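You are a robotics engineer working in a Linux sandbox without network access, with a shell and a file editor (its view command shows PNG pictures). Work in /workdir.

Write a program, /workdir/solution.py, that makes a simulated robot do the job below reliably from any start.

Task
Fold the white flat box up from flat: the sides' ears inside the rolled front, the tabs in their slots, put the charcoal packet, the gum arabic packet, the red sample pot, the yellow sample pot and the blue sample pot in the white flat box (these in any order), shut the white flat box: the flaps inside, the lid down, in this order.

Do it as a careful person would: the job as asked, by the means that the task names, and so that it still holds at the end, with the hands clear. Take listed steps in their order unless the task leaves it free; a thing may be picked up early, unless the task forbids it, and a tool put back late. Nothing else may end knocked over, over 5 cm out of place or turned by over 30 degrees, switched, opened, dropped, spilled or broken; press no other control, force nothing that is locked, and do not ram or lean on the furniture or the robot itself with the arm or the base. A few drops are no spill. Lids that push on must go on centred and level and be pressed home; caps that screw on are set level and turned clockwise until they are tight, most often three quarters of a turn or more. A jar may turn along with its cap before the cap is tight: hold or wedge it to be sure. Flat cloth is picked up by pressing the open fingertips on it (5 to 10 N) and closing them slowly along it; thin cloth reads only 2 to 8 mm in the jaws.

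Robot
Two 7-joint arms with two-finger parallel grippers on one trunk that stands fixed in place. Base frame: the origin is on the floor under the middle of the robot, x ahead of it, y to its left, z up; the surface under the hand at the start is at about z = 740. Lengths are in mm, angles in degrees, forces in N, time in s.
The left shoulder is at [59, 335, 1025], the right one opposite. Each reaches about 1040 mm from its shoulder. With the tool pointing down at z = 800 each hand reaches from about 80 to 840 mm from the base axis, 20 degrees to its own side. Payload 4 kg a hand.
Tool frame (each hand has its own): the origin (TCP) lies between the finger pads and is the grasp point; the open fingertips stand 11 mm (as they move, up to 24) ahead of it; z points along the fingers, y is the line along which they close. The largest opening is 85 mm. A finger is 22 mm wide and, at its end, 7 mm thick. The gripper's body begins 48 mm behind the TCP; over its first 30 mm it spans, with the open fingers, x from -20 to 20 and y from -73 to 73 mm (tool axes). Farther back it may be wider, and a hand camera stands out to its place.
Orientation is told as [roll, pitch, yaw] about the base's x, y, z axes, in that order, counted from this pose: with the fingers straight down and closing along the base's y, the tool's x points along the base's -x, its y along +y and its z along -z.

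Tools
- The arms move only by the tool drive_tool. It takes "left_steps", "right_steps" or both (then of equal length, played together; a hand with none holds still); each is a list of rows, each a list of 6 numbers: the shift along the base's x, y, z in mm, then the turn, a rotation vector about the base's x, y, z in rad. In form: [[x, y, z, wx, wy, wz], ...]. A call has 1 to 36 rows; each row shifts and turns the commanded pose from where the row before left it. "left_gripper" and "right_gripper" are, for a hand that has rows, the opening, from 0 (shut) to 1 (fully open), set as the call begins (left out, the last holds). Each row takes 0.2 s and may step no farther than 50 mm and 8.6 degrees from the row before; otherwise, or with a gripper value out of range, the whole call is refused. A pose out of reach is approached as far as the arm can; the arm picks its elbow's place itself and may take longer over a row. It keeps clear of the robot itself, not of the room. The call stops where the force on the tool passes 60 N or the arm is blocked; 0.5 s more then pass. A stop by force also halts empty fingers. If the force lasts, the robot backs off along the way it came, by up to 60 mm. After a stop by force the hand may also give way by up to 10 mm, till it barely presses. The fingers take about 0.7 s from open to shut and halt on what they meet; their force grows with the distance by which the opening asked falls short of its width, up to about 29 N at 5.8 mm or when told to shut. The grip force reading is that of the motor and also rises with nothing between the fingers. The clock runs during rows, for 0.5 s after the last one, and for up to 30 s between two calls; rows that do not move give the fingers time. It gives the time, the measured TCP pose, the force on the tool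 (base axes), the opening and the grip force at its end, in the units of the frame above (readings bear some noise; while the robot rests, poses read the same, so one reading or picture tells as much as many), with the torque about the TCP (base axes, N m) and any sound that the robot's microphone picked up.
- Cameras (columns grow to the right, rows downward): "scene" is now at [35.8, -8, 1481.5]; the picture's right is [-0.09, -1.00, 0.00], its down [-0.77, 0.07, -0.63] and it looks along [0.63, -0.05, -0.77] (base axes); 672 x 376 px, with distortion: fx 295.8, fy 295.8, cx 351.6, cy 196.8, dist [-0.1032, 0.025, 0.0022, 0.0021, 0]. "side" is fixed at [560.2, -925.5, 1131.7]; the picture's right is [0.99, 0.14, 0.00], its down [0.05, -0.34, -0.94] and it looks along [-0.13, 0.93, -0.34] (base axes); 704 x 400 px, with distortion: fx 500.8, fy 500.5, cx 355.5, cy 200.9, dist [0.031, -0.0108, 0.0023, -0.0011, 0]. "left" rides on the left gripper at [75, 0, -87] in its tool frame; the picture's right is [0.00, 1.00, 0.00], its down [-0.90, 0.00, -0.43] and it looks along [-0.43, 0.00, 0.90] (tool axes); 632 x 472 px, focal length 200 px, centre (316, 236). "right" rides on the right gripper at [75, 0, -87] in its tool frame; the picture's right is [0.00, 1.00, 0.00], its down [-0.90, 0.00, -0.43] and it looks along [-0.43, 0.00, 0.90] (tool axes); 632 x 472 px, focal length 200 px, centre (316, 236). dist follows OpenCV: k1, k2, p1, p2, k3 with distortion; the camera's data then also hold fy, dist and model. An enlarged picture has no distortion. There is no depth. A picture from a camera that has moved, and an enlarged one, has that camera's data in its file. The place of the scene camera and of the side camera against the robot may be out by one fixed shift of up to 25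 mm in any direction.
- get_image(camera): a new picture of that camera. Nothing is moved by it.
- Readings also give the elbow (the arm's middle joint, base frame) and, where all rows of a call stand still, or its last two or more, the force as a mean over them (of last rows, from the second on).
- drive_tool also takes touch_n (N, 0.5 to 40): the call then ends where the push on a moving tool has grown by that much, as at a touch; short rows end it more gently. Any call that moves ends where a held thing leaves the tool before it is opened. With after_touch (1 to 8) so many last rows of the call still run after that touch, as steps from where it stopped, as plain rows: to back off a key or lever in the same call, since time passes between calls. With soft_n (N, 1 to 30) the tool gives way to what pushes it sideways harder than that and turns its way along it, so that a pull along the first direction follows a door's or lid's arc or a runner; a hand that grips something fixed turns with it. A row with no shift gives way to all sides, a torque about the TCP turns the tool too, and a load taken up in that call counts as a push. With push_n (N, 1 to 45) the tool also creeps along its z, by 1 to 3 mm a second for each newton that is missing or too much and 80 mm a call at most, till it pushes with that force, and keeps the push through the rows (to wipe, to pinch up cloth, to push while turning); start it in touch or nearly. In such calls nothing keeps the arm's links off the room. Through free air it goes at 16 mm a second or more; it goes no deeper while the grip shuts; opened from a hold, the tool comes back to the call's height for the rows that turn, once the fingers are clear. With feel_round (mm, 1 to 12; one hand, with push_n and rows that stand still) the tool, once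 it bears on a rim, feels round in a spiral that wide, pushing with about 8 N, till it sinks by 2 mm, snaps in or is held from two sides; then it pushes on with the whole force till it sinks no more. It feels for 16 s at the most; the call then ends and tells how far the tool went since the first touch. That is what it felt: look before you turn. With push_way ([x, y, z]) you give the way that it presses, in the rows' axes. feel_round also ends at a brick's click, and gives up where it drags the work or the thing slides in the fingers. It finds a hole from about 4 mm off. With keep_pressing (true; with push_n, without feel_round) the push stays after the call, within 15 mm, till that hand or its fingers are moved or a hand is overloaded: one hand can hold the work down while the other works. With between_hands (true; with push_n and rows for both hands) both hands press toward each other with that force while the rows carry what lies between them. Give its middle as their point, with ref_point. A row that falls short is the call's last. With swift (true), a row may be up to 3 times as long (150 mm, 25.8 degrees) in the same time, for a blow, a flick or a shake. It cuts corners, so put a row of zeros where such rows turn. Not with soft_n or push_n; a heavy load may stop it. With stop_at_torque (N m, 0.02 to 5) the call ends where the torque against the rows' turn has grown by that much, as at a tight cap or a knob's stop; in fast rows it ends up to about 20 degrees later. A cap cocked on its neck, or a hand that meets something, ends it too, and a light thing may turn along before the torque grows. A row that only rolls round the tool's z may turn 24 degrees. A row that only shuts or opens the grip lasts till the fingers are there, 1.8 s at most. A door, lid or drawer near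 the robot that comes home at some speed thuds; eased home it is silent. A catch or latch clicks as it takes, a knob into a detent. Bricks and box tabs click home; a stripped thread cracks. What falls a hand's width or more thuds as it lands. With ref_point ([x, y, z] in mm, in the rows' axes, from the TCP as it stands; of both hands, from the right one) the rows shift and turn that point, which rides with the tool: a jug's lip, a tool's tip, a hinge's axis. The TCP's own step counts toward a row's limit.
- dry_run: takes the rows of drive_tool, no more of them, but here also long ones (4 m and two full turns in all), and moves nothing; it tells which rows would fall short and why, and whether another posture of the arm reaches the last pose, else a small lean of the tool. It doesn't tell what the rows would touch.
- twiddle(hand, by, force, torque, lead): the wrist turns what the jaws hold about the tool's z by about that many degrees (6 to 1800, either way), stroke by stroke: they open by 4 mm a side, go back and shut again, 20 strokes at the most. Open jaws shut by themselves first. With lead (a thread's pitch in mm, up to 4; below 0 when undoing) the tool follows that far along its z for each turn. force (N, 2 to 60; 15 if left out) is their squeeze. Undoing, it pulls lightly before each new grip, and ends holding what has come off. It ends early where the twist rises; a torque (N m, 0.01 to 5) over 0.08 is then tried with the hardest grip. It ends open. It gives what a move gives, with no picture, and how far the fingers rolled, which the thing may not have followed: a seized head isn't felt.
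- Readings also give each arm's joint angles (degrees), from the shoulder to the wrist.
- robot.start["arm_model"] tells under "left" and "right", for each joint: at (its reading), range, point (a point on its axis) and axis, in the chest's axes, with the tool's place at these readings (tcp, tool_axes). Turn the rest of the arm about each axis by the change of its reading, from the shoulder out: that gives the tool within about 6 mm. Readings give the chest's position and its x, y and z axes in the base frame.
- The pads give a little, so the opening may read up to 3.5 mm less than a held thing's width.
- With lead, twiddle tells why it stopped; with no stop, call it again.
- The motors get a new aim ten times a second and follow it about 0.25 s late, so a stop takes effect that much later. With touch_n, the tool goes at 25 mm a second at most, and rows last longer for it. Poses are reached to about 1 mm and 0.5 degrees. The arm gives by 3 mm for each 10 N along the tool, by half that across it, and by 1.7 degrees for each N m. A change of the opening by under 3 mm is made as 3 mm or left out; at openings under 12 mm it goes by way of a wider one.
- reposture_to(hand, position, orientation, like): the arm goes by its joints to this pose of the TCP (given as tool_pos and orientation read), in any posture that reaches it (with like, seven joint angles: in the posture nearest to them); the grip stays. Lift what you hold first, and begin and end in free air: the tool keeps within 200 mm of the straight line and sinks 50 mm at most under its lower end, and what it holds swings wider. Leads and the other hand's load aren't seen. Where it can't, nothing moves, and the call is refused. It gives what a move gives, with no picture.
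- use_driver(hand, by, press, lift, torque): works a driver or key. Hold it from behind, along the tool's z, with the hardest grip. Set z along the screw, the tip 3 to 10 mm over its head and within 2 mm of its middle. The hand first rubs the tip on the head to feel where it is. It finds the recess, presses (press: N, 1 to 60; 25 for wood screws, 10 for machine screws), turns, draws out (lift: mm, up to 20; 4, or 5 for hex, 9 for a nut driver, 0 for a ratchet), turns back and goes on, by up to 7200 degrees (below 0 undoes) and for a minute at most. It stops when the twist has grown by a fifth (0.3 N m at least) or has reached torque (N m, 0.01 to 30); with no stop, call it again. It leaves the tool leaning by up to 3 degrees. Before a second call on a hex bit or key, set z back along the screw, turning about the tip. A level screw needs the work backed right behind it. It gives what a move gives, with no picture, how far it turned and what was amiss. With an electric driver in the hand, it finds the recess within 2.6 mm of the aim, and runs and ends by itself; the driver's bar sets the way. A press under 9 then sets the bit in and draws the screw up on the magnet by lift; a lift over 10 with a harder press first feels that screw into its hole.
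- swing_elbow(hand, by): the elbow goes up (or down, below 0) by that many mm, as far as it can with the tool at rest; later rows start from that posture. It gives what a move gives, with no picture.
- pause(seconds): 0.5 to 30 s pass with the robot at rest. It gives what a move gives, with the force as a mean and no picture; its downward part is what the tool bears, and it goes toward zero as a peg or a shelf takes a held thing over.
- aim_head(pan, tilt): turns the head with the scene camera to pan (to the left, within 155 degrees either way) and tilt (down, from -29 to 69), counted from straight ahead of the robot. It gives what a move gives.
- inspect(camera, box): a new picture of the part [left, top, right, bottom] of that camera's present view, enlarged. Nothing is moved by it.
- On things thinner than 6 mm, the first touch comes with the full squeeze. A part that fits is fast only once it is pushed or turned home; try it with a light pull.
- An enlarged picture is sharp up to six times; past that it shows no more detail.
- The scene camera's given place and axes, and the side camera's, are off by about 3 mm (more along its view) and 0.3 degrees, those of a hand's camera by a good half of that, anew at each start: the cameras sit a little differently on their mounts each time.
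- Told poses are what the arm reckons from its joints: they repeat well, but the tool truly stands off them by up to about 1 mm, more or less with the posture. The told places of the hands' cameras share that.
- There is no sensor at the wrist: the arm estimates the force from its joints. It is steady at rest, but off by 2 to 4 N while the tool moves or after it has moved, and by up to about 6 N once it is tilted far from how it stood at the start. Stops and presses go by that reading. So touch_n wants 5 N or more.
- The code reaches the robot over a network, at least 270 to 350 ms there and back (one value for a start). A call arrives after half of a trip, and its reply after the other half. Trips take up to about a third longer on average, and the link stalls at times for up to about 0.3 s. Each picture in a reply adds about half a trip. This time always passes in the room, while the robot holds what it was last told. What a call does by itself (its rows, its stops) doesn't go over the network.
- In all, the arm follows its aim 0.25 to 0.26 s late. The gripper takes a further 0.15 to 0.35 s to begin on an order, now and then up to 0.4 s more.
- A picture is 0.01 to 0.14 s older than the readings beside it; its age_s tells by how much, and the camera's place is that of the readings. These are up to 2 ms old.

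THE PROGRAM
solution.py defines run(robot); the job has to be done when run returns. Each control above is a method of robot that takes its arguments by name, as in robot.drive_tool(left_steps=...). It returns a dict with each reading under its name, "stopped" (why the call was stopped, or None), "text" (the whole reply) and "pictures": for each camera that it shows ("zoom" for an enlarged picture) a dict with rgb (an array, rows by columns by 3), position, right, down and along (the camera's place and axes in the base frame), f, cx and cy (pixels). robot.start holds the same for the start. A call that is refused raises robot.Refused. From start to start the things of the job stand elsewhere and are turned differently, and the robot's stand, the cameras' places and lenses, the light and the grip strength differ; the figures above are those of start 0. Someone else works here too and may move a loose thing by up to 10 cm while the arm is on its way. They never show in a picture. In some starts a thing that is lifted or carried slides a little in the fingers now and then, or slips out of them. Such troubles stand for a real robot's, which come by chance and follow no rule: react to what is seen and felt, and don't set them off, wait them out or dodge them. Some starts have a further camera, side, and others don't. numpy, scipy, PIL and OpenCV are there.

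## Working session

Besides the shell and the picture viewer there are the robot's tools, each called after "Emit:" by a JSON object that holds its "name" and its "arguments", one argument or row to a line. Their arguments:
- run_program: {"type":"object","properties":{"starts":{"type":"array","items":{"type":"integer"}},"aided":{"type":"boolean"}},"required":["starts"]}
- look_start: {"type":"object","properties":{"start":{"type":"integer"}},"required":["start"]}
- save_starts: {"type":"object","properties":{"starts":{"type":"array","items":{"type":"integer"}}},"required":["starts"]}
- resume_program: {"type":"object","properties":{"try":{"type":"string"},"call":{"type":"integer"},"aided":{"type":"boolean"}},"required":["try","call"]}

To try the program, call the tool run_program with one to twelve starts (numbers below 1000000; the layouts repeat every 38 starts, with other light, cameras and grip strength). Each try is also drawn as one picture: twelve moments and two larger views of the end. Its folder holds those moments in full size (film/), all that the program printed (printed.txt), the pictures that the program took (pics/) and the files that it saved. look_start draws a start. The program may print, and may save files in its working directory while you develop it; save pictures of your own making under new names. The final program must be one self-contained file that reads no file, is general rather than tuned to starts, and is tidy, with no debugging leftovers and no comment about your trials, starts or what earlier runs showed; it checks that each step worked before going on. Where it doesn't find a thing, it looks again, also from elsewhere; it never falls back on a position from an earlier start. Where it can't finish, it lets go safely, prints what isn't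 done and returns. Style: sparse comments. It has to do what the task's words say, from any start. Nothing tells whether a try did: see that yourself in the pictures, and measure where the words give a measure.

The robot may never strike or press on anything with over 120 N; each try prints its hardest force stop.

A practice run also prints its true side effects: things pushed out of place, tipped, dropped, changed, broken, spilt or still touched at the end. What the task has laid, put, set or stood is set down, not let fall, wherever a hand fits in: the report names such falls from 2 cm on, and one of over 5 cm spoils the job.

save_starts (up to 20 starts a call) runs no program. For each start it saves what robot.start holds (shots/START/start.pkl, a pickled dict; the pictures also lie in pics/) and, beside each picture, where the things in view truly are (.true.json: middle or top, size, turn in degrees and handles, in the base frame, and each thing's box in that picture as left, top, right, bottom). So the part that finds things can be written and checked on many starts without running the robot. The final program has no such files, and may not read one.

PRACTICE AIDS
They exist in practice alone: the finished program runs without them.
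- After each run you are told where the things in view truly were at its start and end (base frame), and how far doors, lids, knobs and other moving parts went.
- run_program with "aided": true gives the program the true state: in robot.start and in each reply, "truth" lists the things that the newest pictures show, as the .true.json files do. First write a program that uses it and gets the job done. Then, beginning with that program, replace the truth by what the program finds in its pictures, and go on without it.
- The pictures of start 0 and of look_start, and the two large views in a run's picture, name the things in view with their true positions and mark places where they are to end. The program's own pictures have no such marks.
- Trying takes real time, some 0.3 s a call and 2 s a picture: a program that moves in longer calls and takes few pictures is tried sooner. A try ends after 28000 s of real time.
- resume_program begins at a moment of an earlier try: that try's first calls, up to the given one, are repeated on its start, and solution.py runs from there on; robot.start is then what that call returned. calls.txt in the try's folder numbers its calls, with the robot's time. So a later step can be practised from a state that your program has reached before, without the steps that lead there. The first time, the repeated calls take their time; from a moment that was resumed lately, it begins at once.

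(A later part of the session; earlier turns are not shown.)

Emit:
{"name": "run_program", "arguments": {
  "starts": [30,8,3,19,26,29],
  "aided": true
}}

```text
start 30: the program ran to its end; ended at 676 s after 335 calls; force stops 0; side effects: none; picture: runs/048_start30/film.png
truly, at the start (base frame, mm): white flat box middle [666.0, 120.0, 741.0], turned 176.0 degrees; charcoal packet middle [677.0, -263.0, 757.0], turned -94.0 degrees; white flat box inside top [666.0, 118.0, 743.0], turned 176.0 degrees; gum arabic packet middle [572.0, -255.0, 758.0], turned -94.0 degrees; sample pot middle [710.0, 490.0, 763.0], turned -72.0 degrees; sample pot middle [634.0, 465.0, 763.0], turned -72.0 degrees; sample pot middle [558.0, 439.0, 763.0], turned -72.0 degrees; white flat box right lid wing middle [548.0, -75.0, 741.0], turned to 0.0 degrees (shut 90.0, open 0.0); white flat box right back ear middle [545.0, 27.0, 741.0], turned to 0.0 degrees (shut 90.0, open 0.0); white flat box right front ear middle [560.0, 230.0, 741.0], turned to -0.0 degrees (shut 90.0, open 0.0); jar board middle [634.0, 465.0, 744.0], turned -72.0 degrees; white flat box lid middle [652.0, -79.0, 741.0], turned to 0.0 degrees (shut 90.0, open 0.0); white flat box right side middle [552.0, 128.0, 741.0], turned to 0.0 degrees (shut 90.0, open 0.0); white flat box inner wall middle [678.0, 279.0, 741.0], turned to -0.0 degrees (shut 90.0, open 0.0); white flat box back wall middle [659.0, 18.0, 741.0], turned to -0.0 degrees (shut 90.0, open 0.0); white flat box lid flap middle [645.0, -171.0, 741.0], turned to 0.0 degrees (shut 90.0, open 0.0)
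truly, at the end (base frame, mm): white flat box middle [551.0, 132.0, 741.0], turned -178.0 degrees; charcoal packet middle [524.0, 155.0, 752.0], turned 3.0 degrees; white flat box inside top [552.0, 130.0, 743.0], turned -178.0 degrees; gum arabic packet middle [595.0, 103.0, 753.0], turned -88.0 degrees; sample pot middle [546.0, 107.0, 758.0], turned -83.0 degrees; sample pot middle [604.0, 160.0, 758.0], turned -82.0 degrees; sample pot middle [497.0, 105.0, 758.0], turned -81.0 degrees; white flat box wall top middle [549.0, 205.0, 793.0], turned to 85.2 degrees (shut 90.0, open 0.0); white flat box front wall middle [549.0, 208.0, 767.0], turned to 89.5 degrees (shut 90.0, open 0.0); white flat box inner wall middle [549.0, 201.0, 768.0], turned to 94.0 degrees (shut 90.0, open 0.0); jar board middle [634.0, 464.0, 744.0], turned -72.0 degrees; white flat box lid flap middle [549.0, 197.0, 765.0], turned to 90.1 degrees (shut 90.0, open 0.0); white flat box right front ear middle [489.0, 203.0, 767.0], turned to 89.6 degrees (shut 90.0, open 0.0); white flat box left front ear middle [609.0, 207.0, 767.0], turned to 89.6 degrees (shut 90.0, open 0.0); white flat box back wall middle [554.0, 55.0, 767.0], turned to 90.5 degrees (shut 90.0, open 0.0); white flat box lid middle [552.0, 127.0, 789.0], turned to 92.2 degrees (shut 90.0, open 0.0)
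truly, parts that move: white flat box right lid wing turns from 90 (shut) to 0 (open) degrees: 0 at the start, 0 to 103.6 on the way, 87.9 at the end; white flat box right back ear turns from 90 (shut) to 0 (open) degrees: 0 at the start, -58.7 to 158.4 on the way, 86 at the end; white flat box right front ear turns from 90 (shut) to 0 (open) degrees: -0 at the start, -58.7 to 158.5 on the way, 89.6 at the end; white flat box lid turns from 90 (shut) to 0 (open) degrees: 0 at the start, -0.6 to 92.2 on the way, 92.2 at the end; white flat box right side turns from 90 (shut) to 0 (open) degrees: 0 at the start, 0 to 155.9 on the way, 89.1 at the end; white flat box inner wall turns from 90 (shut) to 0 (open) degrees: -0 at the start, -1.2 to 108.9 on the way, 94 at the end; white flat box back wall turns from 90 (shut) to 0 (open) degrees: -0 at the start, -0.6 to 90.5 on the way, 90.5 at the end; white flat box lid flap turns from 90 (shut) to 0 (open) degrees: 0 at the start, 0 to 169.1 on the way, 90.1 at the end
The box is folded, packed and shut.

start 8: the program ran to its end; ended at 654 s after 344 calls; force stops 0; side effects: none; picture: runs/048_start8/film.png
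truly, at the start (base frame, mm): white flat box middle [644.0, 93.0, 741.0], turned -171.0 degrees; charcoal packet middle [670.0, -319.0, 757.0], turned -97.0 degrees; white flat box inside top [645.0, 92.0, 743.0], turned -171.0 degrees; gum arabic packet middle [566.0, -306.0, 758.0], turned -97.0 degrees; sample pot middle [763.0, 410.0, 763.0], turned -86.0 degrees; sample pot middle [684.0, 404.0, 763.0], turned -86.0 degrees; sample pot middle [604.0, 399.0, 763.0], turned -86.0 degrees; white flat box right lid wing middle [572.0, -122.0, 741.0], turned to 0.0 degrees (shut 90.0, open 0.0); white flat box right back ear middle [546.0, -24.0, 741.0], turned to 0.0 degrees (shut 90.0, open 0.0); white flat box lid middle [674.0, -104.0, 741.0], turned to 0.0 degrees (shut 90.0, open 0.0); white flat box back wall middle [660.0, -8.0, 741.0], turned to -0.0 degrees (shut 90.0, open 0.0); white flat box lid flap middle [688.0, -195.0, 741.0], turned to 0.0 degrees (shut 90.0, open 0.0); white flat box right side middle [531.0, 76.0, 741.0], turned to 0.0 degrees (shut 90.0, open 0.0); goods board middle [615.0, -312.0, 744.0], turned -97.0 degrees; white flat box left lid wing middle [778.0, -91.0, 741.0], turned to 0.0 degrees (shut 90.0, open 0.0); white flat box left back ear middle [773.0, 10.0, 741.0], turned to 0.0 degrees (shut 90.0, open 0.0)
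truly, at the end (base frame, mm): white flat box middle [571.0, 88.0, 741.0], turned -167.0 degrees; charcoal packet middle [541.0, 108.0, 752.0], turned 14.0 degrees; white flat box inside top [571.0, 87.0, 743.0], turned -167.0 degrees; gum arabic packet middle [620.0, 69.0, 753.0], turned -76.0 degrees; sample pot middle [571.0, 63.0, 758.0], turned -86.0 degrees; sample pot middle [619.0, 126.0, 758.0], turned -83.0 degrees; sample pot middle [524.0, 51.0, 758.0], turned -80.0 degrees; white flat box wall top middle [554.0, 160.0, 793.0], turned to 82.9 degrees (shut 90.0, open 0.0); white flat box front wall middle [553.0, 163.0, 767.0], turned to 89.5 degrees (shut 90.0, open 0.0); white flat box inner wall middle [555.0, 156.0, 768.0], turned to 96.2 degrees (shut 90.0, open 0.0); white flat box lid flap middle [556.0, 152.0, 765.0], turned to 89.2 degrees (shut 90.0, open 0.0); white flat box left front ear middle [612.0, 173.0, 767.0], turned to 89.6 degrees (shut 90.0, open 0.0); white flat box right front ear middle [496.0, 146.0, 767.0], turned to 89.6 degrees (shut 90.0, open 0.0); jar board middle [684.0, 404.0, 744.0], turned -86.0 degrees; white flat box back wall middle [589.0, 14.0, 767.0], turned to 90.5 degrees (shut 90.0, open 0.0); white flat box lid middle [572.0, 84.0, 789.0], turned to 92.2 degrees (shut 90.0, open 0.0)
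truly, parts that move: white flat box right lid wing turns from 90 (shut) to 0 (open) degrees: 0 at the start, 0 to 100.2 on the way, 87.9 at the end; white flat box right back ear turns from 90 (shut) to 0 (open) degrees: 0 at the start, -61.5 to 159.5 on the way, 86.4 at the end; white flat box lid turns from 90 (shut) to 0 (open) degrees: 0 at the start, -2.7 to 92.2 on the way, 92.2 at the end; white flat box back wall turns from 90 (shut) to 0 (open) degrees: -0 at the start, -0.7 to 90.5 on the way, 90.5 at the end; white flat box lid flap turns from 90 (shut) to 0 (open) degrees: 0 at the start, 0 to 169.9 on the way, 89.2 at the end; white flat box right side turns from 90 (shut) to 0 (open) degrees: 0 at the start, 0 to 156.7 on the way, 89.3 at the end; white flat box left lid wing turns from 90 (shut) to 0 (open) degrees: 0 at the start, 0 to 172 on the way, 91.5 at the end; white flat box left back ear turns from 90 (shut) to 0 (open) degrees: 0 at the start, -54.4 to 159.2 on the way, 89.2 at the end
   FAILED ATTEMPT 283 put the red sample pot in the box
put the yellow sample pot in the box: it slipped out of the fingers
The box is folded, packed and shut.

start 3: the program ran to its end; ended at 336 s after 166 calls; force stops 3, the hardest at 69 N; side effects: none; picture: runs/048_start3/film.png
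truly, at the start (base frame, mm): white flat box middle [593.0, 87.0, 741.0], turned -154.0 degrees; charcoal packet middle [620.0, -310.0, 757.0], turned -89.0 degrees; white flat box inside top [593.0, 85.0, 743.0], turned -154.0 degrees; gum arabic packet middle [515.0, -312.0, 758.0], turned -89.0 degrees; sample pot middle [667.0, 434.0, 763.0], turned -76.0 degrees; sample pot middle [589.0, 414.0, 763.0], turned -76.0 degrees; sample pot middle [511.0, 395.0, 763.0], turned -76.0 degrees; white flat box right back ear middle [534.0, -54.0, 741.0], turned to 0.0 degrees (shut 90.0, open 0.0); white flat box right lid wing middle [587.0, -141.0, 741.0], turned to 0.0 degrees (shut 90.0, open 0.0); white flat box back wall middle [637.0, -5.0, 741.0], turned to -0.0 degrees (shut 90.0, open 0.0); white flat box right side middle [489.0, 37.0, 741.0], turned to 0.0 degrees (shut 90.0, open 0.0); white flat box lid middle [679.0, -93.0, 741.0], turned to 0.0 degrees (shut 90.0, open 0.0); white flat box lid flap middle [719.0, -176.0, 741.0], turned to 0.0 degrees (shut 90.0, open 0.0); goods board middle [565.0, -311.0, 744.0], turned -89.0 degrees; white flat box inner wall middle [523.0, 231.0, 741.0], turned to -0.0 degrees (shut 90.0, open 0.0); white flat box right front ear middle [445.0, 130.0, 741.0], turned to -0.0 degrees (shut 90.0, open 0.0)
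truly, at the end (base frame, mm): white flat box middle [592.0, 79.0, 741.0], turned -153.0 degrees; charcoal packet middle [620.0, -310.0, 757.0], turned -89.0 degrees; white flat box inside top [593.0, 77.0, 743.0], turned -153.0 degrees; gum arabic packet middle [515.0, -312.0, 758.0], turned -89.0 degrees; sample pot middle [667.0, 434.0, 763.0], turned -76.0 degrees; sample pot middle [589.0, 414.0, 763.0], turned -76.0 degrees; sample pot middle [511.0, 395.0, 763.0], turned -76.0 degrees; white flat box inner wall middle [536.0, 190.0, 809.0], turned to 7.8 degrees (shut 90.0, open 0.0); white flat box wall top middle [542.0, 178.0, 784.0], turned to 3.3 degrees (shut 90.0, open 0.0); white flat box front wall middle [550.0, 162.0, 761.0], turned to 50.9 degrees (shut 90.0, open 0.0); white flat box left front ear middle [615.0, 174.0, 771.0], turned to 85.8 degrees (shut 90.0, open 0.0); white flat box right front ear middle [501.0, 118.0, 771.0], turned to 85.3 degrees (shut 90.0, open 0.0); white flat box left side middle [674.0, 120.0, 767.0], turned to 82.6 degrees (shut 90.0, open 0.0); white flat box right side middle [509.0, 37.0, 767.0], turned to 81.9 degrees (shut 90.0, open 0.0); white flat box back wall middle [638.0, -13.0, 742.0], turned to 0.0 degrees (shut 90.0, open 0.0); white flat box right back ear middle [538.0, -56.0, 765.0], turned to -33.6 degrees (shut 90.0, open 0.0)
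truly, parts that move: white flat box right back ear turns from 90 (shut) to 0 (open) degrees: 0 at the start, -56.9 to 0.1 on the way, -33.6 at the end; white flat box right lid wing turns from 90 (shut) to 0 (open) degrees: 0 at the start, 0 to 0 on the way, 0 at the end; white flat box back wall turns from 90 (shut) to 0 (open) degrees: -0 at the start, -0.6 to 2.9 on the way, 0 at the end; white flat box right side turns from 90 (shut) to 0 (open) degrees: 0 at the start, 0 to 155.4 on the way, 81.9 at the end; white flat box lid turns from 90 (shut) to 0 (open) degrees: 0 at the start, -0.5 to 0 on the way, -0.2 at the end; white flat box lid flap turns from 90 (shut) to 0 (open) degrees: 0 at the start, 0 to 0 on the way, 0 at the end; white flat box inner wall turns from 90 (shut) to 0 (open) degrees: -0 at the start, -27.4 to 114.4 on the way, 7.8 at the end; white flat box right front ear turns from 90 (shut) to 0 (open) degrees: -0 at the start, -56.9 to 158.6 on the way, 85.3 at the end
   stop 114 stopped in row 5 (left hand): the force on the tool passed its limit at 65 N (the readings are from after the 
roll the front and click its tabs home: stopped in row 5 (left hand): the force on the tool passed its limit at 65 N (the readings are from after the stop); the commanded pose is now the measured one
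   stop 137 stopped in row 5 (left hand): the force on the tool passed its limit at 69 N (the readings are from after the 
roll the front and click its tabs home: stopped in row 5 (left hand): the force on the tool passed its limit at 69 N (the readings are from after the stop); the commanded pose is now the measured one
   stop 159 stopped in row 5 (left hand): the force on the tool passed its limit at 64 N (the readings are from after the 
roll the front and click its tabs home: stopped in row 5 (left hand): the force on the tool passed its limit at 64 N (the readings are from after the stop); the commanded pose is now the measured one
Stopped: could not roll the front and click its tabs home. Not done: fold the box, pack the box, shut the box

start 19: the program ran to its end; ended at 499 s after 265 calls; force stops 0; side effects: none; picture: runs/048_start19/film.png
truly, at the start (base frame, mm): white flat box middle [646.0, 153.0, 741.0], turned 154.0 degrees; charcoal packet middle [693.0, -307.0, 757.0], turned -88.0 degrees; white flat box inside top [645.0, 151.0, 743.0], turned 154.0 degrees; gum arabic packet middle [588.0, -311.0, 758.0], turned -88.0 degrees; sample pot middle [743.0, 431.0, 763.0], turned -91.0 degrees; sample pot middle [663.0, 432.0, 763.0], turned -91.0 degrees; sample pot middle [583.0, 432.0, 763.0], turned -91.0 degrees; white flat box lid flap middle [517.0, -109.0, 741.0], turned to 0.0 degrees (shut 90.0, open 0.0); white flat box lid middle [558.0, -26.0, 741.0], turned to 0.0 degrees (shut 90.0, open 0.0); white flat box left lid wing middle [649.0, -75.0, 741.0], turned to 0.0 degrees (shut 90.0, open 0.0); white flat box right lid wing middle [463.0, 17.0, 741.0], turned to 0.0 degrees (shut 90.0, open 0.0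); white flat box back wall middle [600.0, 61.0, 741.0], turned to -0.0 degrees (shut 90.0, open 0.0); white flat box left back ear middle [703.0, 11.0, 741.0], turned to 0.0 degrees (shut 90.0, open 0.0); white flat box right side middle [543.0, 203.0, 741.0], turned to 0.0 degrees (shut 90.0, open 0.0); white flat box right front ear middle [588.0, 295.0, 741.0], turned to -0.0 degrees (shut 90.0, open 0.0); white flat box right back ear middle [498.0, 112.0, 741.0], turned to 0.0 degrees (shut 90.0, open 0.0)
truly, at the end (base frame, mm): white flat box middle [556.0, 90.0, 741.0], turned -163.0 degrees; charcoal packet middle [693.0, -307.0, 757.0], turned -88.0 degrees; white flat box inside top [557.0, 89.0, 743.0], turned -163.0 degrees; gum arabic packet middle [609.0, 73.0, 753.0], turned -73.0 degrees; sample pot middle [743.0, 431.0, 763.0], turned -91.0 degrees; sample pot middle [663.0, 432.0, 763.0], turned -91.0 degrees; sample pot middle [583.0, 432.0, 763.0], turned -91.0 degrees; white flat box wall top middle [535.0, 161.0, 793.0], turned to 83.3 degrees (shut 90.0, open 0.0); goods board middle [638.0, -309.0, 744.0], turned -88.0 degrees; white flat box lid flap middle [636.0, -168.0, 763.0], turned to 89.6 degrees (shut 90.0, open 0.0); white flat box left front ear middle [592.0, 178.0, 768.0], turned to 89.6 degrees (shut 90.0, open 0.0); white flat box front wall middle [534.0, 164.0, 767.0], turned to 89.5 degrees (shut 90.0, open 0.0); white flat box inner wall middle [536.0, 157.0, 768.0], turned to 95.9 degrees (shut 90.0, open 0.0); white flat box right front ear middle [477.0, 143.0, 767.0], turned to 89.6 degrees (shut 90.0, open 0.0); white flat box left side middle [642.0, 117.0, 767.0], turned to 88.9 degrees (shut 90.0, open 0.0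); white flat box left lid wing middle [696.0, -78.0, 761.0], turned to 91.8 degrees (shut 90.0, open 0.0)
truly, parts that move: white flat box lid flap turns from 90 (shut) to 0 (open) degrees: 0 at the start, 0 to 168.5 on the way, 89.6 at the end; white flat box lid turns from 90 (shut) to 0 (open) degrees: 0 at the start, -0.7 to 0.2 on the way, 0 at the end; white flat box left lid wing turns from 90 (shut) to 0 (open) degrees: 0 at the start, 0 to 172 on the way, 91.8 at the end; white flat box right lid wing turns from 90 (shut) to 0 (open) degrees: 0 at the start, 0 to 100.2 on the way, 50.8 at the end; white flat box back wall turns from 90 (shut) to 0 (open) degrees: -0 at the start, -0.7 to 0.7 on the way, 0 at the end; white flat box left back ear turns from 90 (shut) to 0 (open) degrees: 0 at the start, -55.1 to 159.6 on the way, 89.3 at the end; white flat box right side turns from 90 (shut) to 0 (open) degrees: 0 at the start, 0 to 159.1 on the way, 89.2 at the end; white flat box right front ear turns from 90 (shut) to 0 (open) degrees: -0 at the start, -70.6 to 158.8 on the way, 89.6 at the end
   FAILED ATTEMPT 250 put the gum arabic packet in the box
Stopped: not found: gum arabic packet. Not done: pack the box, shut the box

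start 26: the program ran to its end; ended at 337 s after 176 calls; force stops 3, the hardest at 66 N; side effects: none; picture: runs/048_start26/film.png
truly, at the start (base frame, mm): white flat box middle [659.0, 89.0, 741.0], turned -169.0 degrees; charcoal packet middle [689.0, -302.0, 757.0], turned -96.0 degrees; white flat box inside top [660.0, 87.0, 743.0], turned -169.0 degrees; gum arabic packet middle [584.0, -292.0, 758.0], turned -96.0 degrees; sample pot middle [747.0, 416.0, 763.0], turned -88.0 degrees; sample pot middle [667.0, 413.0, 763.0], turned -88.0 degrees; sample pot middle [587.0, 410.0, 763.0], turned -88.0 degrees; white flat box right lid wing middle [594.0, -130.0, 741.0], turned to 0.0 degrees (shut 90.0, open 0.0); white flat box right back ear middle [566.0, -33.0, 741.0], turned to 0.0 degrees (shut 90.0, open 0.0); white flat box right front ear middle [528.0, 168.0, 741.0], turned to -0.0 degrees (shut 90.0, open 0.0); white flat box lid middle [696.0, -107.0, 741.0], turned to 0.0 degrees (shut 90.0, open 0.0); goods board middle [634.0, -297.0, 744.0], turned -96.0 degrees; white flat box lid flap middle [713.0, -198.0, 741.0], turned to 0.0 degrees (shut 90.0, open 0.0); white flat box back wall middle [678.0, -12.0, 741.0], turned to -0.0 degrees (shut 90.0, open 0.0); white flat box inner wall middle [630.0, 245.0, 741.0], turned to -0.0 degrees (shut 90.0, open 0.0); white flat box right side middle [547.0, 67.0, 741.0], turned to 0.0 degrees (shut 90.0, open 0.0)
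truly, at the end (base frame, mm): white flat box middle [586.0, 122.0, 742.0], turned -177.0 degrees; charcoal packet middle [689.0, -302.0, 757.0], turned -96.0 degrees; white flat box inside top [587.0, 121.0, 743.0], turned -177.0 degrees; gum arabic packet middle [584.0, -292.0, 758.0], turned -96.0 degrees; sample pot middle [747.0, 416.0, 763.0], turned -88.0 degrees; sample pot middle [667.0, 413.0, 763.0], turned -88.0 degrees; sample pot middle [587.0, 410.0, 763.0], turned -88.0 degrees; white flat box inner wall middle [581.0, 245.0, 810.0], turned to 1.4 degrees (shut 90.0, open 0.0); white flat box wall top middle [581.0, 232.0, 785.0], turned to 10.5 degrees (shut 90.0, open 0.0); white flat box front wall middle [582.0, 215.0, 762.0], turned to 51.6 degrees (shut 90.0, open 0.0); white flat box left front ear middle [647.0, 201.0, 771.0], turned to 85.0 degrees (shut 90.0, open 0.0); white flat box right front ear middle [519.0, 195.0, 771.0], turned to 85.6 degrees (shut 90.0, open 0.0); white flat box left side middle [679.0, 127.0, 767.0], turned to 81.4 degrees (shut 90.0, open 0.0); white flat box right side middle [494.0, 118.0, 767.0], turned to 81.8 degrees (shut 90.0, open 0.0); white flat box back wall middle [591.0, 20.0, 742.0], turned to 0.0 degrees (shut 90.0, open 0.0); white flat box right back ear middle [483.0, 20.0, 765.0], turned to -33.1 degrees (shut 90.0, open 0.0)
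truly, parts that move: white flat box right lid wing turns from 90 (shut) to 0 (open) degrees: 0 at the start, 0 to 0 on the way, 0 at the end; white flat box right back ear turns from 90 (shut) to 0 (open) degrees: 0 at the start, -63.3 to 0.2 on the way, -33.1 at the end; white flat box right front ear turns from 90 (shut) to 0 (open) degrees: -0 at the start, -63.4 to 159.2 on the way, 85.6 at the end; white flat box lid turns from 90 (shut) to 0 (open) degrees: 0 at the start, -0.7 to 0.1 on the way, -0.1 at the end; white flat box lid flap turns from 90 (shut) to 0 (open) degrees: 0 at the start, 0 to 0 on the way, 0 at the end; white flat box back wall turns from 90 (shut) to 0 (open) degrees: -0 at the start, -0.6 to 3 on the way, 0 at the end; white flat box inner wall turns from 90 (shut) to 0 (open) degrees: -0 at the start, -4.8 to 14.9 on the way, 1.4 at the end; white flat box right side turns from 90 (shut) to 0 (open) degrees: 0 at the start, 0 to 157.4 on the way, 81.8 at the end
   stop 123 stopped in row 5 (left hand): the force on the tool passed its limit at 66 N (the readings are from after the 
roll the front and click its tabs home: stopped in row 5 (left hand): the force on the tool passed its limit at 66 N (the readings are from after the stop); the commanded pose is now the measured one
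   stop 146 stopped in row 4 (left hand): the force on the tool passed its limit at 65 N (the readings are from after the 
roll the front and click its tabs home: stopped in row 4 (left hand): the force on the tool passed its limit at 65 N (the readings are from after the stop); the commanded pose is now the measured one
   stop 169 stopped in row 4 (left hand): the force on the tool passed its limit at 64 N (the readings are from after the 
roll the front and click its tabs home: stopped in row 4 (left hand): the force on the tool passed its limit at 64 N (the readings are from after the stop); the commanded pose is now the measured one
Stopped: could not roll the front and click its tabs home. Not done: fold the box, pack the box, shut the box

start 29: the program ran to its end; ended at 494 s after 264 calls; force stops 0; side effects: none; picture: runs/048_start29/film.png
truly, at the start (base frame, mm): white flat box middle [602.0, -37.0, 741.0], turned -151.0 degrees; charcoal packet middle [623.0, -420.0, 757.0], turned -102.0 degrees; white flat box inside top [603.0, -39.0, 743.0], turned -151.0 degrees; gum arabic packet middle [520.0, -397.0, 758.0], turned -102.0 degrees; sample pot middle [718.0, 297.0, 763.0], turned -82.0 degrees; sample pot middle [639.0, 286.0, 763.0], turned -82.0 degrees; sample pot middle [560.0, 275.0, 763.0], turned -82.0 degrees; white flat box inner wall middle [524.0, 102.0, 741.0], turned to -0.0 degrees (shut 90.0, open 0.0); white flat box wall top middle [538.0, 77.0, 741.0], turned to -0.0 degrees (shut 90.0, open 0.0); jar board middle [639.0, 286.0, 744.0], turned -82.0 degrees; white flat box front wall middle [552.0, 52.0, 741.0], turned to -0.0 degrees (shut 90.0, open 0.0); white flat box right side middle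 [502.0, -93.0, 741.0], turned to 0.0 degrees (shut 90.0, open 0.0); white flat box left front ear middle [651.0, 108.0, 741.0], turned to -0.0 degrees (shut 90.0, open 0.0); white flat box right back ear middle [552.0, -182.0, 741.0], turned to 0.0 degrees (shut 90.0, open 0.0); white flat box right front ear middle [452.0, -4.0, 741.0], turned to -0.0 degrees (shut 90.0, open 0.0); white flat box right lid wing middle [610.0, -265.0, 741.0], turned to 0.0 degrees (shut 90.0, open 0.0)
truly, at the end (base frame, mm): white flat box middle [551.0, -1.0, 741.0], turned -174.0 degrees; charcoal packet middle [623.0, -420.0, 757.0], turned -102.0 degrees; white flat box inside top [551.0, -3.0, 743.0], turned -174.0 degrees; gum arabic packet middle [597.0, -29.0, 753.0], turned -85.0 degrees; sample pot middle [718.0, 297.0, 763.0], turned -82.0 degrees; sample pot middle [639.0, 286.0, 763.0], turned -82.0 degrees; sample pot middle [560.0, 275.0, 763.0], turned -82.0 degrees; goods board middle [569.0, -408.0, 744.0], turned -102.0 degrees; white flat box lid flap middle [578.0, -271.0, 763.0], turned to 89.9 degrees (shut 90.0, open 0.0); jar board middle [639.0, 286.0, 744.0], turned -82.0 degrees; white flat box wall top middle [543.0, 72.0, 793.0], turned to 81.7 degrees (shut 90.0, open 0.0); white flat box left lid wing middle [655.0, -194.0, 761.0], turned to 91.5 degrees (shut 90.0, open 0.0); white flat box front wall middle [543.0, 75.0, 767.0], turned to 89.5 degrees (shut 90.0, open 0.0); white flat box left front ear middle [603.0, 78.0, 768.0], turned to 89.6 degrees (shut 90.0, open 0.0); white flat box inner wall middle [543.0, 68.0, 768.0], turned to 97.4 degrees (shut 90.0, open 0.0); white flat box lid middle [571.0, -200.0, 742.0], turned to -0.0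 degrees (shut 90.0, open 0.0)
truly, parts that move: white flat box inner wall turns from 90 (shut) to 0 (open) degrees: -0 at the start, -1.5 to 109.9 on the way, 97.4 at the end; white flat box wall top turns from 90 (shut) to 0 (open) degrees: -0 at the start, -0.1 to 120.7 on the way, 81.7 at the end; white flat box front wall turns from 90 (shut) to 0 (open) degrees: -0 at the start, -0 to 91 on the way, 89.5 at the end; white flat box right side turns from 90 (shut) to 0 (open) degrees: 0 at the start, 0 to 155.4 on the way, 88.9 at the end; white flat box left front ear turns from 90 (shut) to 0 (open) degrees: -0 at the start, -52.4 to 159.6 on the way, 89.6 at the end; white flat box right back ear turns from 90 (shut) to 0 (open) degrees: 0 at the start, -56.5 to 158.5 on the way, 85.6 at the end; white flat box right front ear turns from 90 (shut) to 0 (open) degrees: -0 at the start, -56.5 to 157.7 on the way, 89.6 at the end; white flat box right lid wing turns from 90 (shut) to 0 (open) degrees: 0 at the start, 0 to 101.6 on the way, 50.9 at the end
fold the lid's far wing up: reposture_to was refused: it found no way there; nothing moved
   FAILED ATTEMPT 248 put the gum arabic packet in the box
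Stopped: not found: gum arabic packet. Not done: pack the box, shut the box
```

```bash
cd /workdir; for s in 3 26; do grep "bend the top" -A42 runs/048_start$s/dev.txt | cut -c1-105 | grep -v "^   look.*share 0.[5-9]"; echo; done
```

```text
[70 t144] bend the top of the front (590 89 26) Ns=82 Nfe=85 Nbe=-33 Fs=82 Ffe=86 Fbe=-35 j7 (-147 100) e
     #71 r e(-1 -2 -25) F(-1 4 -1) w0.0 Ns=82 Nfe=85 Nbe=-33 Ffe=86
     #73 r e(1 -0 -0) F(-0 3 -1) w0.0 Ns=82 Nfe=85 Fs=82 Ffe=86
     #75 r e(-0 1 -1) F(0 0 -0) w0.0 Ns=82 Nfe=84 Fs=82 Ffe=86
     #76 r e(4 5 15) F(1 3 18) w0.0 Ns=84 Nfe=83 Fs=82 Ffe=86
     #77 r e(0 -0 -0) F(-5 -5 35) w0.0 Ns=85 Nfe=83 Fs=82 Ffe=86
     #78 r e(1 -3 0) F(-5 -7 36) w0.0 Ns=84 Nfe=82 Fs=82 Ffe=86
     #80 l e(-1 1 -0) F(1 -2 -1) w47.5 Ns=84 Nfe=82 Fs=82 Ffe=86
     #81 l e(-0 0 -1) F(2 -2 1) w47.5 Ns=84 Nfe=82 Fs=82 Ffe=86
     #82 l e(-1 0 2) F(-2 0 4) w48.1 Ns=84 Nfe=82 Fs=82 Ffe=86
     #83 l e(-1 6 1) F(-6 11 4) w49.7 Ns=84 Nfe=82 Fs=82 Ffe=86
     #84 l e(1 -2 1) F(-3 6 4) w49.1 top=18 inner=28 Ns=84 Nfe=82 Fs=82 Ffe=86
     #85 l e(1 -7 -1) F(0 -1 -1) w48.1 top=3 inner=8 Ns=84 Nfe=82 Fs=82 Ffe=86
   pry off -1.0 tries 1
     #86 l e(-1 3 -0) F(-4 4 1) w48.3 top=25 inner=71 Ns=83 Nfe=82 Nbe=-33 Fs=82 Ffe=100
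     #87 l e(1 0 0) F(0 -1 -0) w47.5 top=10 inner=34 Ns=83 Nfe=82 Fs=82 Ffe=86
     #88 l e(1 1 -0) F(-0 -2 -2) w0.0 top=10 inner=34 Ns=83 Nfe=82 Fs=82 Ffe=86
     #89 r e(-5 -1 -27) F(0 1 -0) w0.0 top=10 inner=34 Ns=82 Nfe=80 Fs=82 Ffe=86
     #90 r e(0 -1 0) F(-0 3 1) w0.0 top=10 inner=34 Ns=82 Nfe=80 Nbe=-33 Fs=82 Ffe=86 Fbe=-35
     #92 r e(1 -1 1) F(0 2 1) w0.0 top=10 inner=34 Ns=82 Nfe=80 Nbe=-33 Fs=82 Ffe=86 Fbe=-35
     #93 r e(5 3 15) F(1 2 20) w0.0 top=10 inner=34 Ns=82 Nfe=80 Nbe=-33 Fs=82 Ffe=86 Fbe=-35
     #94 r e(0 -0 -0) F(-5 -2 36) w0.0 top=10 inner=34 Ns=82 Nfe=80 Nbe=-33 Fs=82 Ffe=86 Fbe=-35
     #96 l e(0 0 -1) F(1 -2 -2) w0.0 top=10 inner=34 Ns=82 Nfe=80 Nbe=-33 Fs=82 Fbe=-35
     #97 l e(0 1 1) F(-2 0 -0) w0.0 front=6 top=23 inner=114 Ns=82 Nfe=80 Nbe=-33 Fs=82 Ffe=86
     #98 l e(-0 1 -0) F(-1 -1 -2) w0.0 top=10 inner=58 Ns=82 Nfe=80 Nbe=-33 Fs=82 Fbe=-35
   top 63 (true 10)
[100 t202] roll the front and click its tabs home (585 84 26) top=10 inner=58 Ns=82 Nfe=80 Nbe=-33 Fs=82 
     #101 l e(0 1 0) F(0 1 -0) w54.0 top=10 inner=58 Ns=82 Nfe=80 Nbe=-33 Fs=82 Ffe=86
     #102 l e(0 0 -0) F(-0 -1 1) w54.0 top=10 inner=58 Ns=82 Nfe=80 Nbe=-33 Fs=82 Ffe=86
     #103 l e(-0 4 -0) F(-1 2 1) w2.7 top=13 inner=73 Ns=82 Nfe=80 Nbe=-33 Fs=82 Ffe=86
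     #104 l e(-0 4 -1) F(-2 4 0) w2.7 front=38 top=13 inner=55 Ns=82 Nfe=80 Nbe=-33 Fs=82 Ffe=86
     #105 l e(-1 -0 -0) F(1 -2 -1) w85.3 front=16 top=11 inner=58 Ns=82 Nfe=80 Nbe=-33 Fs=82 Ffe=86
     #106 l e(0 1 -1) F(-2 0 -5) w85.3 front=46 top=5 inner=28 Ns=82 Nfe=80 Nbe=-33 Fs=82 Ffe=86
     #107 l e(-0 3 3) F(-5 1 2) w85.3 front=86 top=-6 inner=-27 Ns=82 Nfe=89 Nbe=-33 Fs=82 Ffe=89
     #108 l e(1 1 5) F(-3 -2 -2) w42.9 front=89 inner=-8 Ns=82 Nfe=89 Nbe=-33 Fs=82 Ffe=89
     #109 l e(-0 2 0) F(-1 0 2) w40.8 front=88 top=-2 inner=-15 Ns=82 Nfe=89 Nbe=-33 Fs=82 Ffe=89
     #110 l e(-1 1 -1) F(-2 -1 2) w36.5 front=90 top=2 inner=2 Ns=82 Nfe=90 Nbe=-33 Fs=82 Ffe=90
     #111 l e(-1 1 -0) F(-1 2 4) w31.3 front=89 top=2 inner=3 Ns=82 Nfe=90 Nbe=-33 Fs=82 Ffe=90

[79 t154] bend the top of the front (585 130 2) Ns=82 Nfe=86 Nbe=-34 Fs=82 Ffe=85 Fbe=-34 j7 (-117 79) el
     #80 r e(-1 -4 -26) F(-2 -0 -1) w0.0 Ns=82 Nfe=86 Nbe=-34 Fbe=-34
     #82 r e(1 -1 0) F(-1 -2 -1) w0.0 Ns=82 Nfe=86 Fs=82 Ffe=85
     #84 r e(1 0 -0) F(-2 -2 -0) w0.0 Ns=82 Nfe=85 Fs=82 Ffe=85
     #85 r e(4 5 15) F(2 2 14) w0.0 Ns=85 Nfe=83 Fs=82 Ffe=85
     #86 r e(0 -0 -0) F(-6 -6 34) w0.0 Ns=86 Nfe=82 Fs=82 Ffe=85
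     #87 r e(0 -3 0) F(-8 -11 36) w0.0 Ns=85 Nfe=82 Fs=82 Ffe=85
     #89 l e(-0 1 -0) F(-0 1 2) w48.4 Ns=85 Nfe=82 Fs=82 Ffe=85
     #90 l e(-0 0 -0) F(0 0 0) w48.9 Ns=85 Nfe=82 Fs=82 Ffe=85
     #91 l e(0 1 2) F(-1 2 4) w48.9 Ns=85 Nfe=82 Fs=82 Ffe=85
     #92 l e(0 8 1) F(-2 13 4) w50.4 Ns=85 Nfe=82 Fs=82 Ffe=85
     #93 l e(0 -2 0) F(-1 10 6) w50.4 top=30 inner=15 Ns=85 Nfe=82 Fs=82 Ffe=85
     #94 l e(-1 -8 -2) F(0 -1 -0) w48.9 top=9 inner=-1 Ns=84 Nfe=82 Fs=82 Ffe=85
   pry off 0.7 tries 1
     #95 l e(1 2 0) F(-0 3 2) w49.1 top=79 inner=12 Ns=84 Nfe=82 Fs=82 Ffe=106
     #96 l e(-0 -1 -0) F(1 -0 0) w48.9 top=39 Ns=84 Nfe=82 Fs=82 Ffe=85
     #97 l e(1 -1 1) F(-0 -1 2) w0.0 top=39 Ns=84 Nfe=81 Fs=82 Ffe=85
     #98 r e(-5 -1 -31) F(-2 -1 -1) w0.0 top=39 Ns=82 Nfe=81 Fs=82 Ffe=85
     #99 r e(1 -1 0) F(-3 -1 1) w0.0 top=39 Ns=82 Nbe=-34 Fs=82 Ffe=85 Fbe=-34
     #101 r e(1 -1 -0) F(-2 -1 1) w0.0 top=39 Ns=82 Nfe=81 Nbe=-34 Fs=82 Ffe=85 Fbe=-34
     #102 r e(5 3 15) F(-2 -0 19) w0.0 top=39 Ns=82 Nfe=81 Nbe=-34 Fs=82 Ffe=85 Fbe=-34
     #103 r e(-0 -0 -0) F(-7 -5 35) w0.0 top=39 Ns=82 Nfe=81 Nbe=-34 Fs=82 Ffe=85 Fbe=-34
     #105 l e(0 -1 1) F(-0 -1 2) w0.0 top=39 Ns=82 Nbe=-34 Fs=82 Fbe=-34
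     #106 l e(0 0 2) F(1 2 2) w0.0 front=7 top=120 inner=8 Ns=82 Nfe=83 Nbe=-34 Fs=82 Ffe=85
     #107 l e(0 -0 2) F(0 -0 0) w0.0 front=1 top=61 inner=1 Ns=82 Nbe=-34 Fs=82 Ffe=85 Fbe=-34
   top 62 (true 61)
[109 t211] roll the front and click its tabs home (581 128 2) front=1 top=61 inner=1 Ns=82 Nfe=83 Nbe=-34
     #110 l e(1 -1 1) F(-0 -0 1) w54.7 front=1 top=61 inner=1 Ns=82 Nfe=83 Nbe=-34 Fs=82 Ffe=85
     #111 l e(0 0 0) F(0 -1 0) w54.7 front=1 top=61 inner=1 Ns=82 Nfe=83 Nbe=-34 Fs=82 Ffe=85
     #112 l e(1 -1 1) F(2 -2 1) w2.8 top=81 inner=5 Ns=82 Nfe=83 Nbe=-34 Fs=82 Ffe=85
     #113 l e(1 -1 -0) F(3 -3 -5) w2.8 front=40 top=61 inner=3 Ns=82 Nfe=83 Nbe=-34 Fs=82 Ffe=85
     #114 l e(0 -0 1) F(-1 -2 1) w85.3 front=17 top=62 inner=1 Ns=82 Nfe=83 Nbe=-34 Fs=82 Ffe=85
     #115 l e(1 2 -0) F(-4 3 0) w85.3 front=46 top=33 inner=-2 Ns=82 Nfe=83 Nbe=-34 Fs=82 Ffe=85
     #116 l e(1 3 3) F(-5 4 7) w85.3 front=86 top=-26 inner=-5 Ns=82 Nfe=89 Nbe=-34 Fs=82 Ffe=89
     #117 l e(2 2 3) F(-4 1 3) w42.0 front=88 top=-9 inner=-1 Ns=82 Nfe=89 Nbe=-34 Fs=82 Ffe=89
     #118 l e(1 1 3) F(-3 2 5) w42.4 front=89 top=-10 inner=-1 Ns=82 Nfe=90 Nbe=-34 Fs=82 Ffe=90
     #119 l e(1 1 -0) F(-0 2 1) w38.8 front=90 top=-6 inner=-2 Ns=82 Nfe=90 Nbe=-34 Fs=82 Ffe=90
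     #120 l e(1 1 1) F(2 3 1) w31.2 front=90 top=-2 Ns=82 Nfe=90 Nbe=-34 Fs=82 Ffe=90
```

```bash
cd /workdir; grep "put the red" -A75 runs/048_start8/dev.txt | cut -c1-95 | sed 's/ front=.*//' | head -75
```

```text
[275 t524] put the red sample pot in the box (569 89 13)
   look 276 (569.3 89.5 12.9) err (-0.7 1.5 -0.1) share 0.86 0.1s
     #277 l e(1 -0 -0) F(-1 0 1) w63.3 flap=89 Nw=50 Nbe=86 Fw=92 Fbe=89
   sight red sample pot 8.0 (763.2 409.4 90.0) err (0.2 -0.6) yaw -86.0 foot 8.0
     #280 l e(0 1 0) F(-0 -1 0) w63.3 flap=89 Nw=50 Nbe=86 Fw=92 Fbe=89
     #281 l e(0 0 0) F(0 -1 1) w0.0 flap=89 Nw=50 Nbe=86 Fw=92 Fbe=89
     #282 l e(0 0 0) F(0 -1 1) w63.3 flap=89 Nw=50 Nbe=86 Fw=92 Fbe=89
     #283 l e(-0 0 -0) F(2 -1 0) w63.3 flap=89 Nw=50 Nbe=86 Fw=92 Fbe=89
   FAILED ATTEMPT 283 put the red sample pot in the box
   look 284 (569.4 89.3 12.9) err (-0.6 1.3 -0.1) share 0.86 0.1s
     #285 l e(0 -0 0) F(2 0 1) w63.3 flap=89 Nw=50 Nbe=86 Fw=92 Fbe=89
   sight red sample pot 8.0 (730.0 409.3 45.0) err (-1.0 -0.7) yaw -93.0 foot 8.0
     #288 l e(-0 -1 0) F(2 0 -0) w63.3 flap=89 Nw=50 Nbe=86 Fw=92 Fbe=89
   sight red sample pot 8.0 (730.3 409.4 180.0) err (-0.7 -0.6) yaw -93.0 foot 8.0
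     #291 l e(1 0 -0) F(1 -2 0) w63.3 flap=89 Nw=50 Fw=92 Ffe=90 Fbe=89
     #292 l e(1 -0 -1) F(0 -0 2) w40.5 flap=89 Nw=50 Fw=92 Ffe=90 Fbe=89
     held 293 sample pot (-0.6 0.2 22.5) -93.0 w40.5
     #293 l e(0 1 -0) F(-0 1 -1) w40.5 flap=89 Nw=50 Nbe=86 Fw=92 Fbe=89
     held 294 sample pot (-0.4 -0.2 22.4) -87.0 w40.5
     #294 l e(1 -0 -1) F(-0 0 -1) w40.5
     held 295 sample pot (0.3 -0.5 23.4) -86.0 w40.5
     #295 l e(0 0 0) F(-1 -0 0) w40.5
     held 296 sample pot (0.5 -0.0 22.5) -86.0 w40.5
     #296 l e(0 1 1) F(1 -0 2) w40.5
     #297 l e(0 1 0) F(0 -0 1) w46.0
     #298 l e(-0 1 -0) F(0 -1 -0) w46.0
[299 t558] put the yellow sample pot in the box (569 89 13)
   look 300 (569.4 89.2 12.9) err (-0.6 1.2 -0.1) share 0.85 0.1s
     #301 l e(0 1 -1) F(0 1 -0) w62.9 flap=89 Nw=50 Fw=92 Ffe=90 Fbe=89
   sight yellow sample pot 8.0 (683.2 404.0 90.0) err (-0.8 -0.0) yaw -86.0 foot 8.0
     #304 l e(-0 -0 1) F(2 -1 2) w62.9 flap=89 Nw=50 Fw=92 Ffe=90 Fbe=89
     #305 l e(-0 -0 2) F(2 0 2) w40.9 flap=89 Nw=50 Fw=92 Ffe=90 Fbe=89
     held 306 sample pot (1.4 -10.2 98.0) -89.0 w29.3
     #306 l e(0 -0 2) F(0 1 1) w29.3 flap=89 Nw=50 Fw=92 Ffe=90 Fbe=89
put the yellow sample pot in the box: it slipped out of the fingers
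     #307 l e(0 -0 0) F(0 -0 -0) w36.9 flap=89 Nw=50 Fw=92 Ffe=90 Fbe=89
     #308 l e(0 0 -0) F(1 -0 1) w36.9 flap=89 Nw=50 Fw=92 Ffe=90 Fbe=89
     #309 r e(-0 0 0) F(1 1 -1) w47.1 flap=89 Nw=50 Fw=92 Ffe=90 Fbe=89
     #310 r e(-0 -0 -0) F(1 1 -1) w47.1 flap=89 Nw=50 Fw=92 Ffe=90 Fbe=89
   look 311 (569.5 89.2 12.9) err (-0.5 1.2 -0.1) share 0.86 0.1s
     #312 l e(0 -0 0) F(1 -1 -1) w62.9 flap=89 Nw=50 Fw=92 Ffe=90 Fbe=89
   sight yellow sample pot 8.0 (683.2 413.8 45.0) err (-0.8 -0.2) yaw -89.0 foot 8.0
     #315 l e(-0 -1 -0) F(1 -0 0) w62.9 flap=89 Nw=50 Fw=92 Ffe=90 Fbe=89
     #316 l e(0 0 0) F(1 -1 -0) w40.9 flap=89 Nw=50 Fw=92 Ffe=90 Fbe=89
     held 317 sample pot (0.7 -0.8 27.9) -89.0 w40.9
     #317 l e(0 -1 -0) F(0 -0 0) w40.9 flap=89 Nw=50 Fw=92 Ffe=90 Fbe=89
     held 318 sample pot (0.5 -0.3 27.2) -83.0 w40.9
     #318 l e(-0 -1 0) F(0 -1 -1) w40.9
     held 319 sample pot (0.7 -0.2 27.2) -83.0 w40.9
     #319 l e(-0 0 0) F(0 -1 0) w40.9
     held 320 sample pot (0.5 -0.6 27.2) -83.0 w40.9
     #320 l e(-0 -0 1) F(-0 0 3) w40.9
     #321 l e(-0 -0 0) F(0 -2 0) w46.4
     #322 l e(0 -0 1) F(-1 -1 0) w46.4
[324 t601] shut (569 89 13)
   look 325 (569.4 89.2 12.9) err (-0.6 1.2 -0.1) share 0.86 0.1s
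     #326 l e(-0 -0 -0) F(1 2 1) w0.0
     #327 l e(4 -1 12) F(1 0 21) w0.0
     #328 r e(0 1 1) F(-0 2 0) w40.1
     #329 r e(1 -1 1) F(0 -0 -0) w2.9
     #330 r e(-0 -1 0) F(2 -2 -1) w2.9
     #331 r e(0 0 0) F(0 -0 -1) w85.1
     #332 r e(-0 -1 1) F(2 0 0) w0.0
     #333 r e(0 -1 1) F(2 -0 1) w0.0
     #334 r e(-0 -1 1) F(1 0 0) w85.1
     #335 r e(-3 -1 -0) F(-5 -0 0) w85.7
     #336 r e(-1 -3 0) F(-4 -3 0) w85.7
     #337 r e(-0 -1 1) F(1 0 1) w85.1
     #338 r e(1 -1 2) F(1 0 2) w85.1
     #339 l e(0 0 1) F(0 -0 1) w0.0
     #340 r e(1 -2 5) F(1 -3 8) w85.7
     #341 r e(0 -1 1) F(1 1 -1) w85.1
     #342 r e(0 -2 1) F(1 1 -0) w85.1
   look 344 (570.8 87.3 13.5) err (-0.2 -0.7 0.5) share 0.72 0.1s
   lid 91 (true 92)
```

```bash
cd /workdir; for f in runs/048_*/dev.txt runs/044*/printed.txt; do echo $f; grep "bend the top" -A24 $f | grep -B3 -A1 "pry off" | sed 's/ Ns=.*//' ; grep "roll the front" -A8 $f | grep "front=4[0-9]\|front=8[0-9]" | head -2| sed 's/ Ns=.*//'; done
```

```text
runs/048_start19/dev.txt
     #92 l e(1 9 1) F(-0 14 1) w49.2
     #93 l e(-0 -2 1) F(-2 8 3) w48.8 top=31 inner=15
     #94 l e(-1 -9 -3) F(-0 1 -1) w47.5 top=9 inner=-1
   pry off 1.6 tries 1
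     #95 l e(1 3 1) F(0 4 1) w47.9 top=78 inner=12
     #115 l e(1 2 -1) F(-1 2 -1) w85.1 front=47 top=62 inner=1
     #116 l e(2 2 1) F(-3 2 1) w85.1 front=88 top=59 inner=1
runs/048_start26/dev.txt
     #92 l e(0 8 1) F(-2 13 4) w50.4
     #93 l e(0 -2 0) F(-1 10 6) w50.4 top=30 inner=15
     #94 l e(-1 -8 -2) F(0 -1 -0) w48.9 top=9 inner=-1
   pry off 0.7 tries 1
     #95 l e(1 2 0) F(-0 3 2) w49.1 top=79 inner=12
     #113 l e(1 -1 -0) F(3 -3 -5) w2.8 front=40 top=61 inner=3
     #115 l e(1 2 -0) F(-4 3 0) w85.3 front=46 top=33 inner=-2
runs/048_start29/dev.txt
     #92 l e(-1 8 2) F(-4 14 8) w49.9
     #93 l e(0 0 -1) F(-3 10 4) w49.3 top=28 inner=15
     #94 l e(-0 -8 0) F(-0 0 1) w48.0 top=8 inner=-1
   pry off 1.3 tries 1
     #95 l e(1 4 1) F(-0 6 4) w48.4 top=76 inner=12
     #115 l e(1 2 -0) F(-1 4 2) w85.2 front=46 top=47 inner=-2
     #116 l e(1 2 2) F(-2 4 4) w85.2 front=88 top=48 inner=-1
runs/048_start3/dev.txt
     #83 l e(-1 6 1) F(-6 11 4) w49.7
     #84 l e(1 -2 1) F(-3 6 4) w49.1 top=18 inner=28
     #85 l e(1 -7 -1) F(0 -1 -1) w48.1 top=3 inner=8
   pry off -1.0 tries 1
     #86 l e(-1 3 -0) F(-4 4 1) w48.3 top=25 inner=71
     #106 l e(0 1 -1) F(-2 0 -5) w85.3 front=46 top=5 inner=28
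     #107 l e(-0 3 3) F(-5 1 2) w85.3 front=86 top=-6 inner=-27
runs/048_start30/dev.txt
     #92 l e(1 7 1) F(-1 14 4) w51.3
     #93 l e(0 -1 1) F(1 10 4) w50.5 top=29 inner=15
     #94 l e(-1 -8 -1) F(0 0 1) w48.3 top=8 inner=-1
   pry off 0.1 tries 1
     #95 l e(-0 3 -0) F(-0 6 1) w48.9 top=78 inner=12
     #115 l e(-0 1 -1) F(-1 3 0) w85.3 front=46 top=62 inner=2
     #116 l e(0 2 1) F(-1 4 1) w85.3 front=87 top=58 inner=1
runs/048_start8/dev.txt
     #92 l e(1 8 2) F(-2 13 5) w50.0
     #93 l e(-0 -1 -0) F(-0 8 5) w49.6 top=28 inner=16
     #94 l e(-1 -10 -2) F(2 0 0) w48.1 top=8
   pry off 0.4 tries 1
     #95 l e(1 2 0) F(0 3 3) w48.5 top=76 inner=14
     #113 l e(1 -1 -2) F(1 -4 -7) w2.9 front=40 top=58 inner=6
     #115 l e(0 -0 -0) F(-1 2 -3) w85.1 front=48 top=60 inner=4
runs/044_start25/printed.txt
     #92 l e(0 8 1) F(-3 15 7) w50.0
     #93 l e(0 0 -1) F(-3 10 1) w49.6 top=27 inner=15
     #94 l e(-1 -6 -0) F(-0 1 -1) w48.0 top=7 inner=-1
   pry off 0.6 tries 1
     #95 l e(0 3 1) F(-1 5 2) w48.4 top=78 inner=12
     #115 l e(0 0 -1) F(-0 3 -6) w85.2 front=47 top=62 inner=2
     #116 l e(-0 1 1) F(-1 5 -1) w85.2 front=88 top=59 inner=1
runs/044_start30/printed.txt
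     #92 l e(1 8 1) F(-1 12 4) w50.8
     #93 l e(0 -2 1) F(-1 12 5) w50.8 top=30 inner=15
     #94 l e(-1 -9 -2) F(2 0 1) w48.1 top=9 inner=-1
   pry off 0.8 tries 1
     #95 l e(0 4 0) F(-0 6 2) w48.9 top=77 inner=12
     #115 l e(-0 1 0) F(0 2 -2) w85.3 front=47 top=61 inner=1
     #116 l e(0 3 2) F(-1 5 1) w85.3 front=87 top=58 inner=1
runs/044_start36/printed.txt
     #83 l e(2 7 1) F(1 14 5) w49.6
     #84 l e(-0 -1 0) F(2 9 5) w49.1 top=29 inner=15
     #85 l e(-2 -9 -2) F(0 0 0) w47.6 top=8 inner=-1
   pry off 0.3 tries 1
     #86 l e(1 4 1) F(1 3 3) w48.0 top=76 inner=12
     #106 l e(1 1 0) F(3 4 1) w85.3 front=47 top=61 inner=2
     #107 l e(1 2 2) F(4 5 5) w85.3 front=87 top=57 inner=1
```

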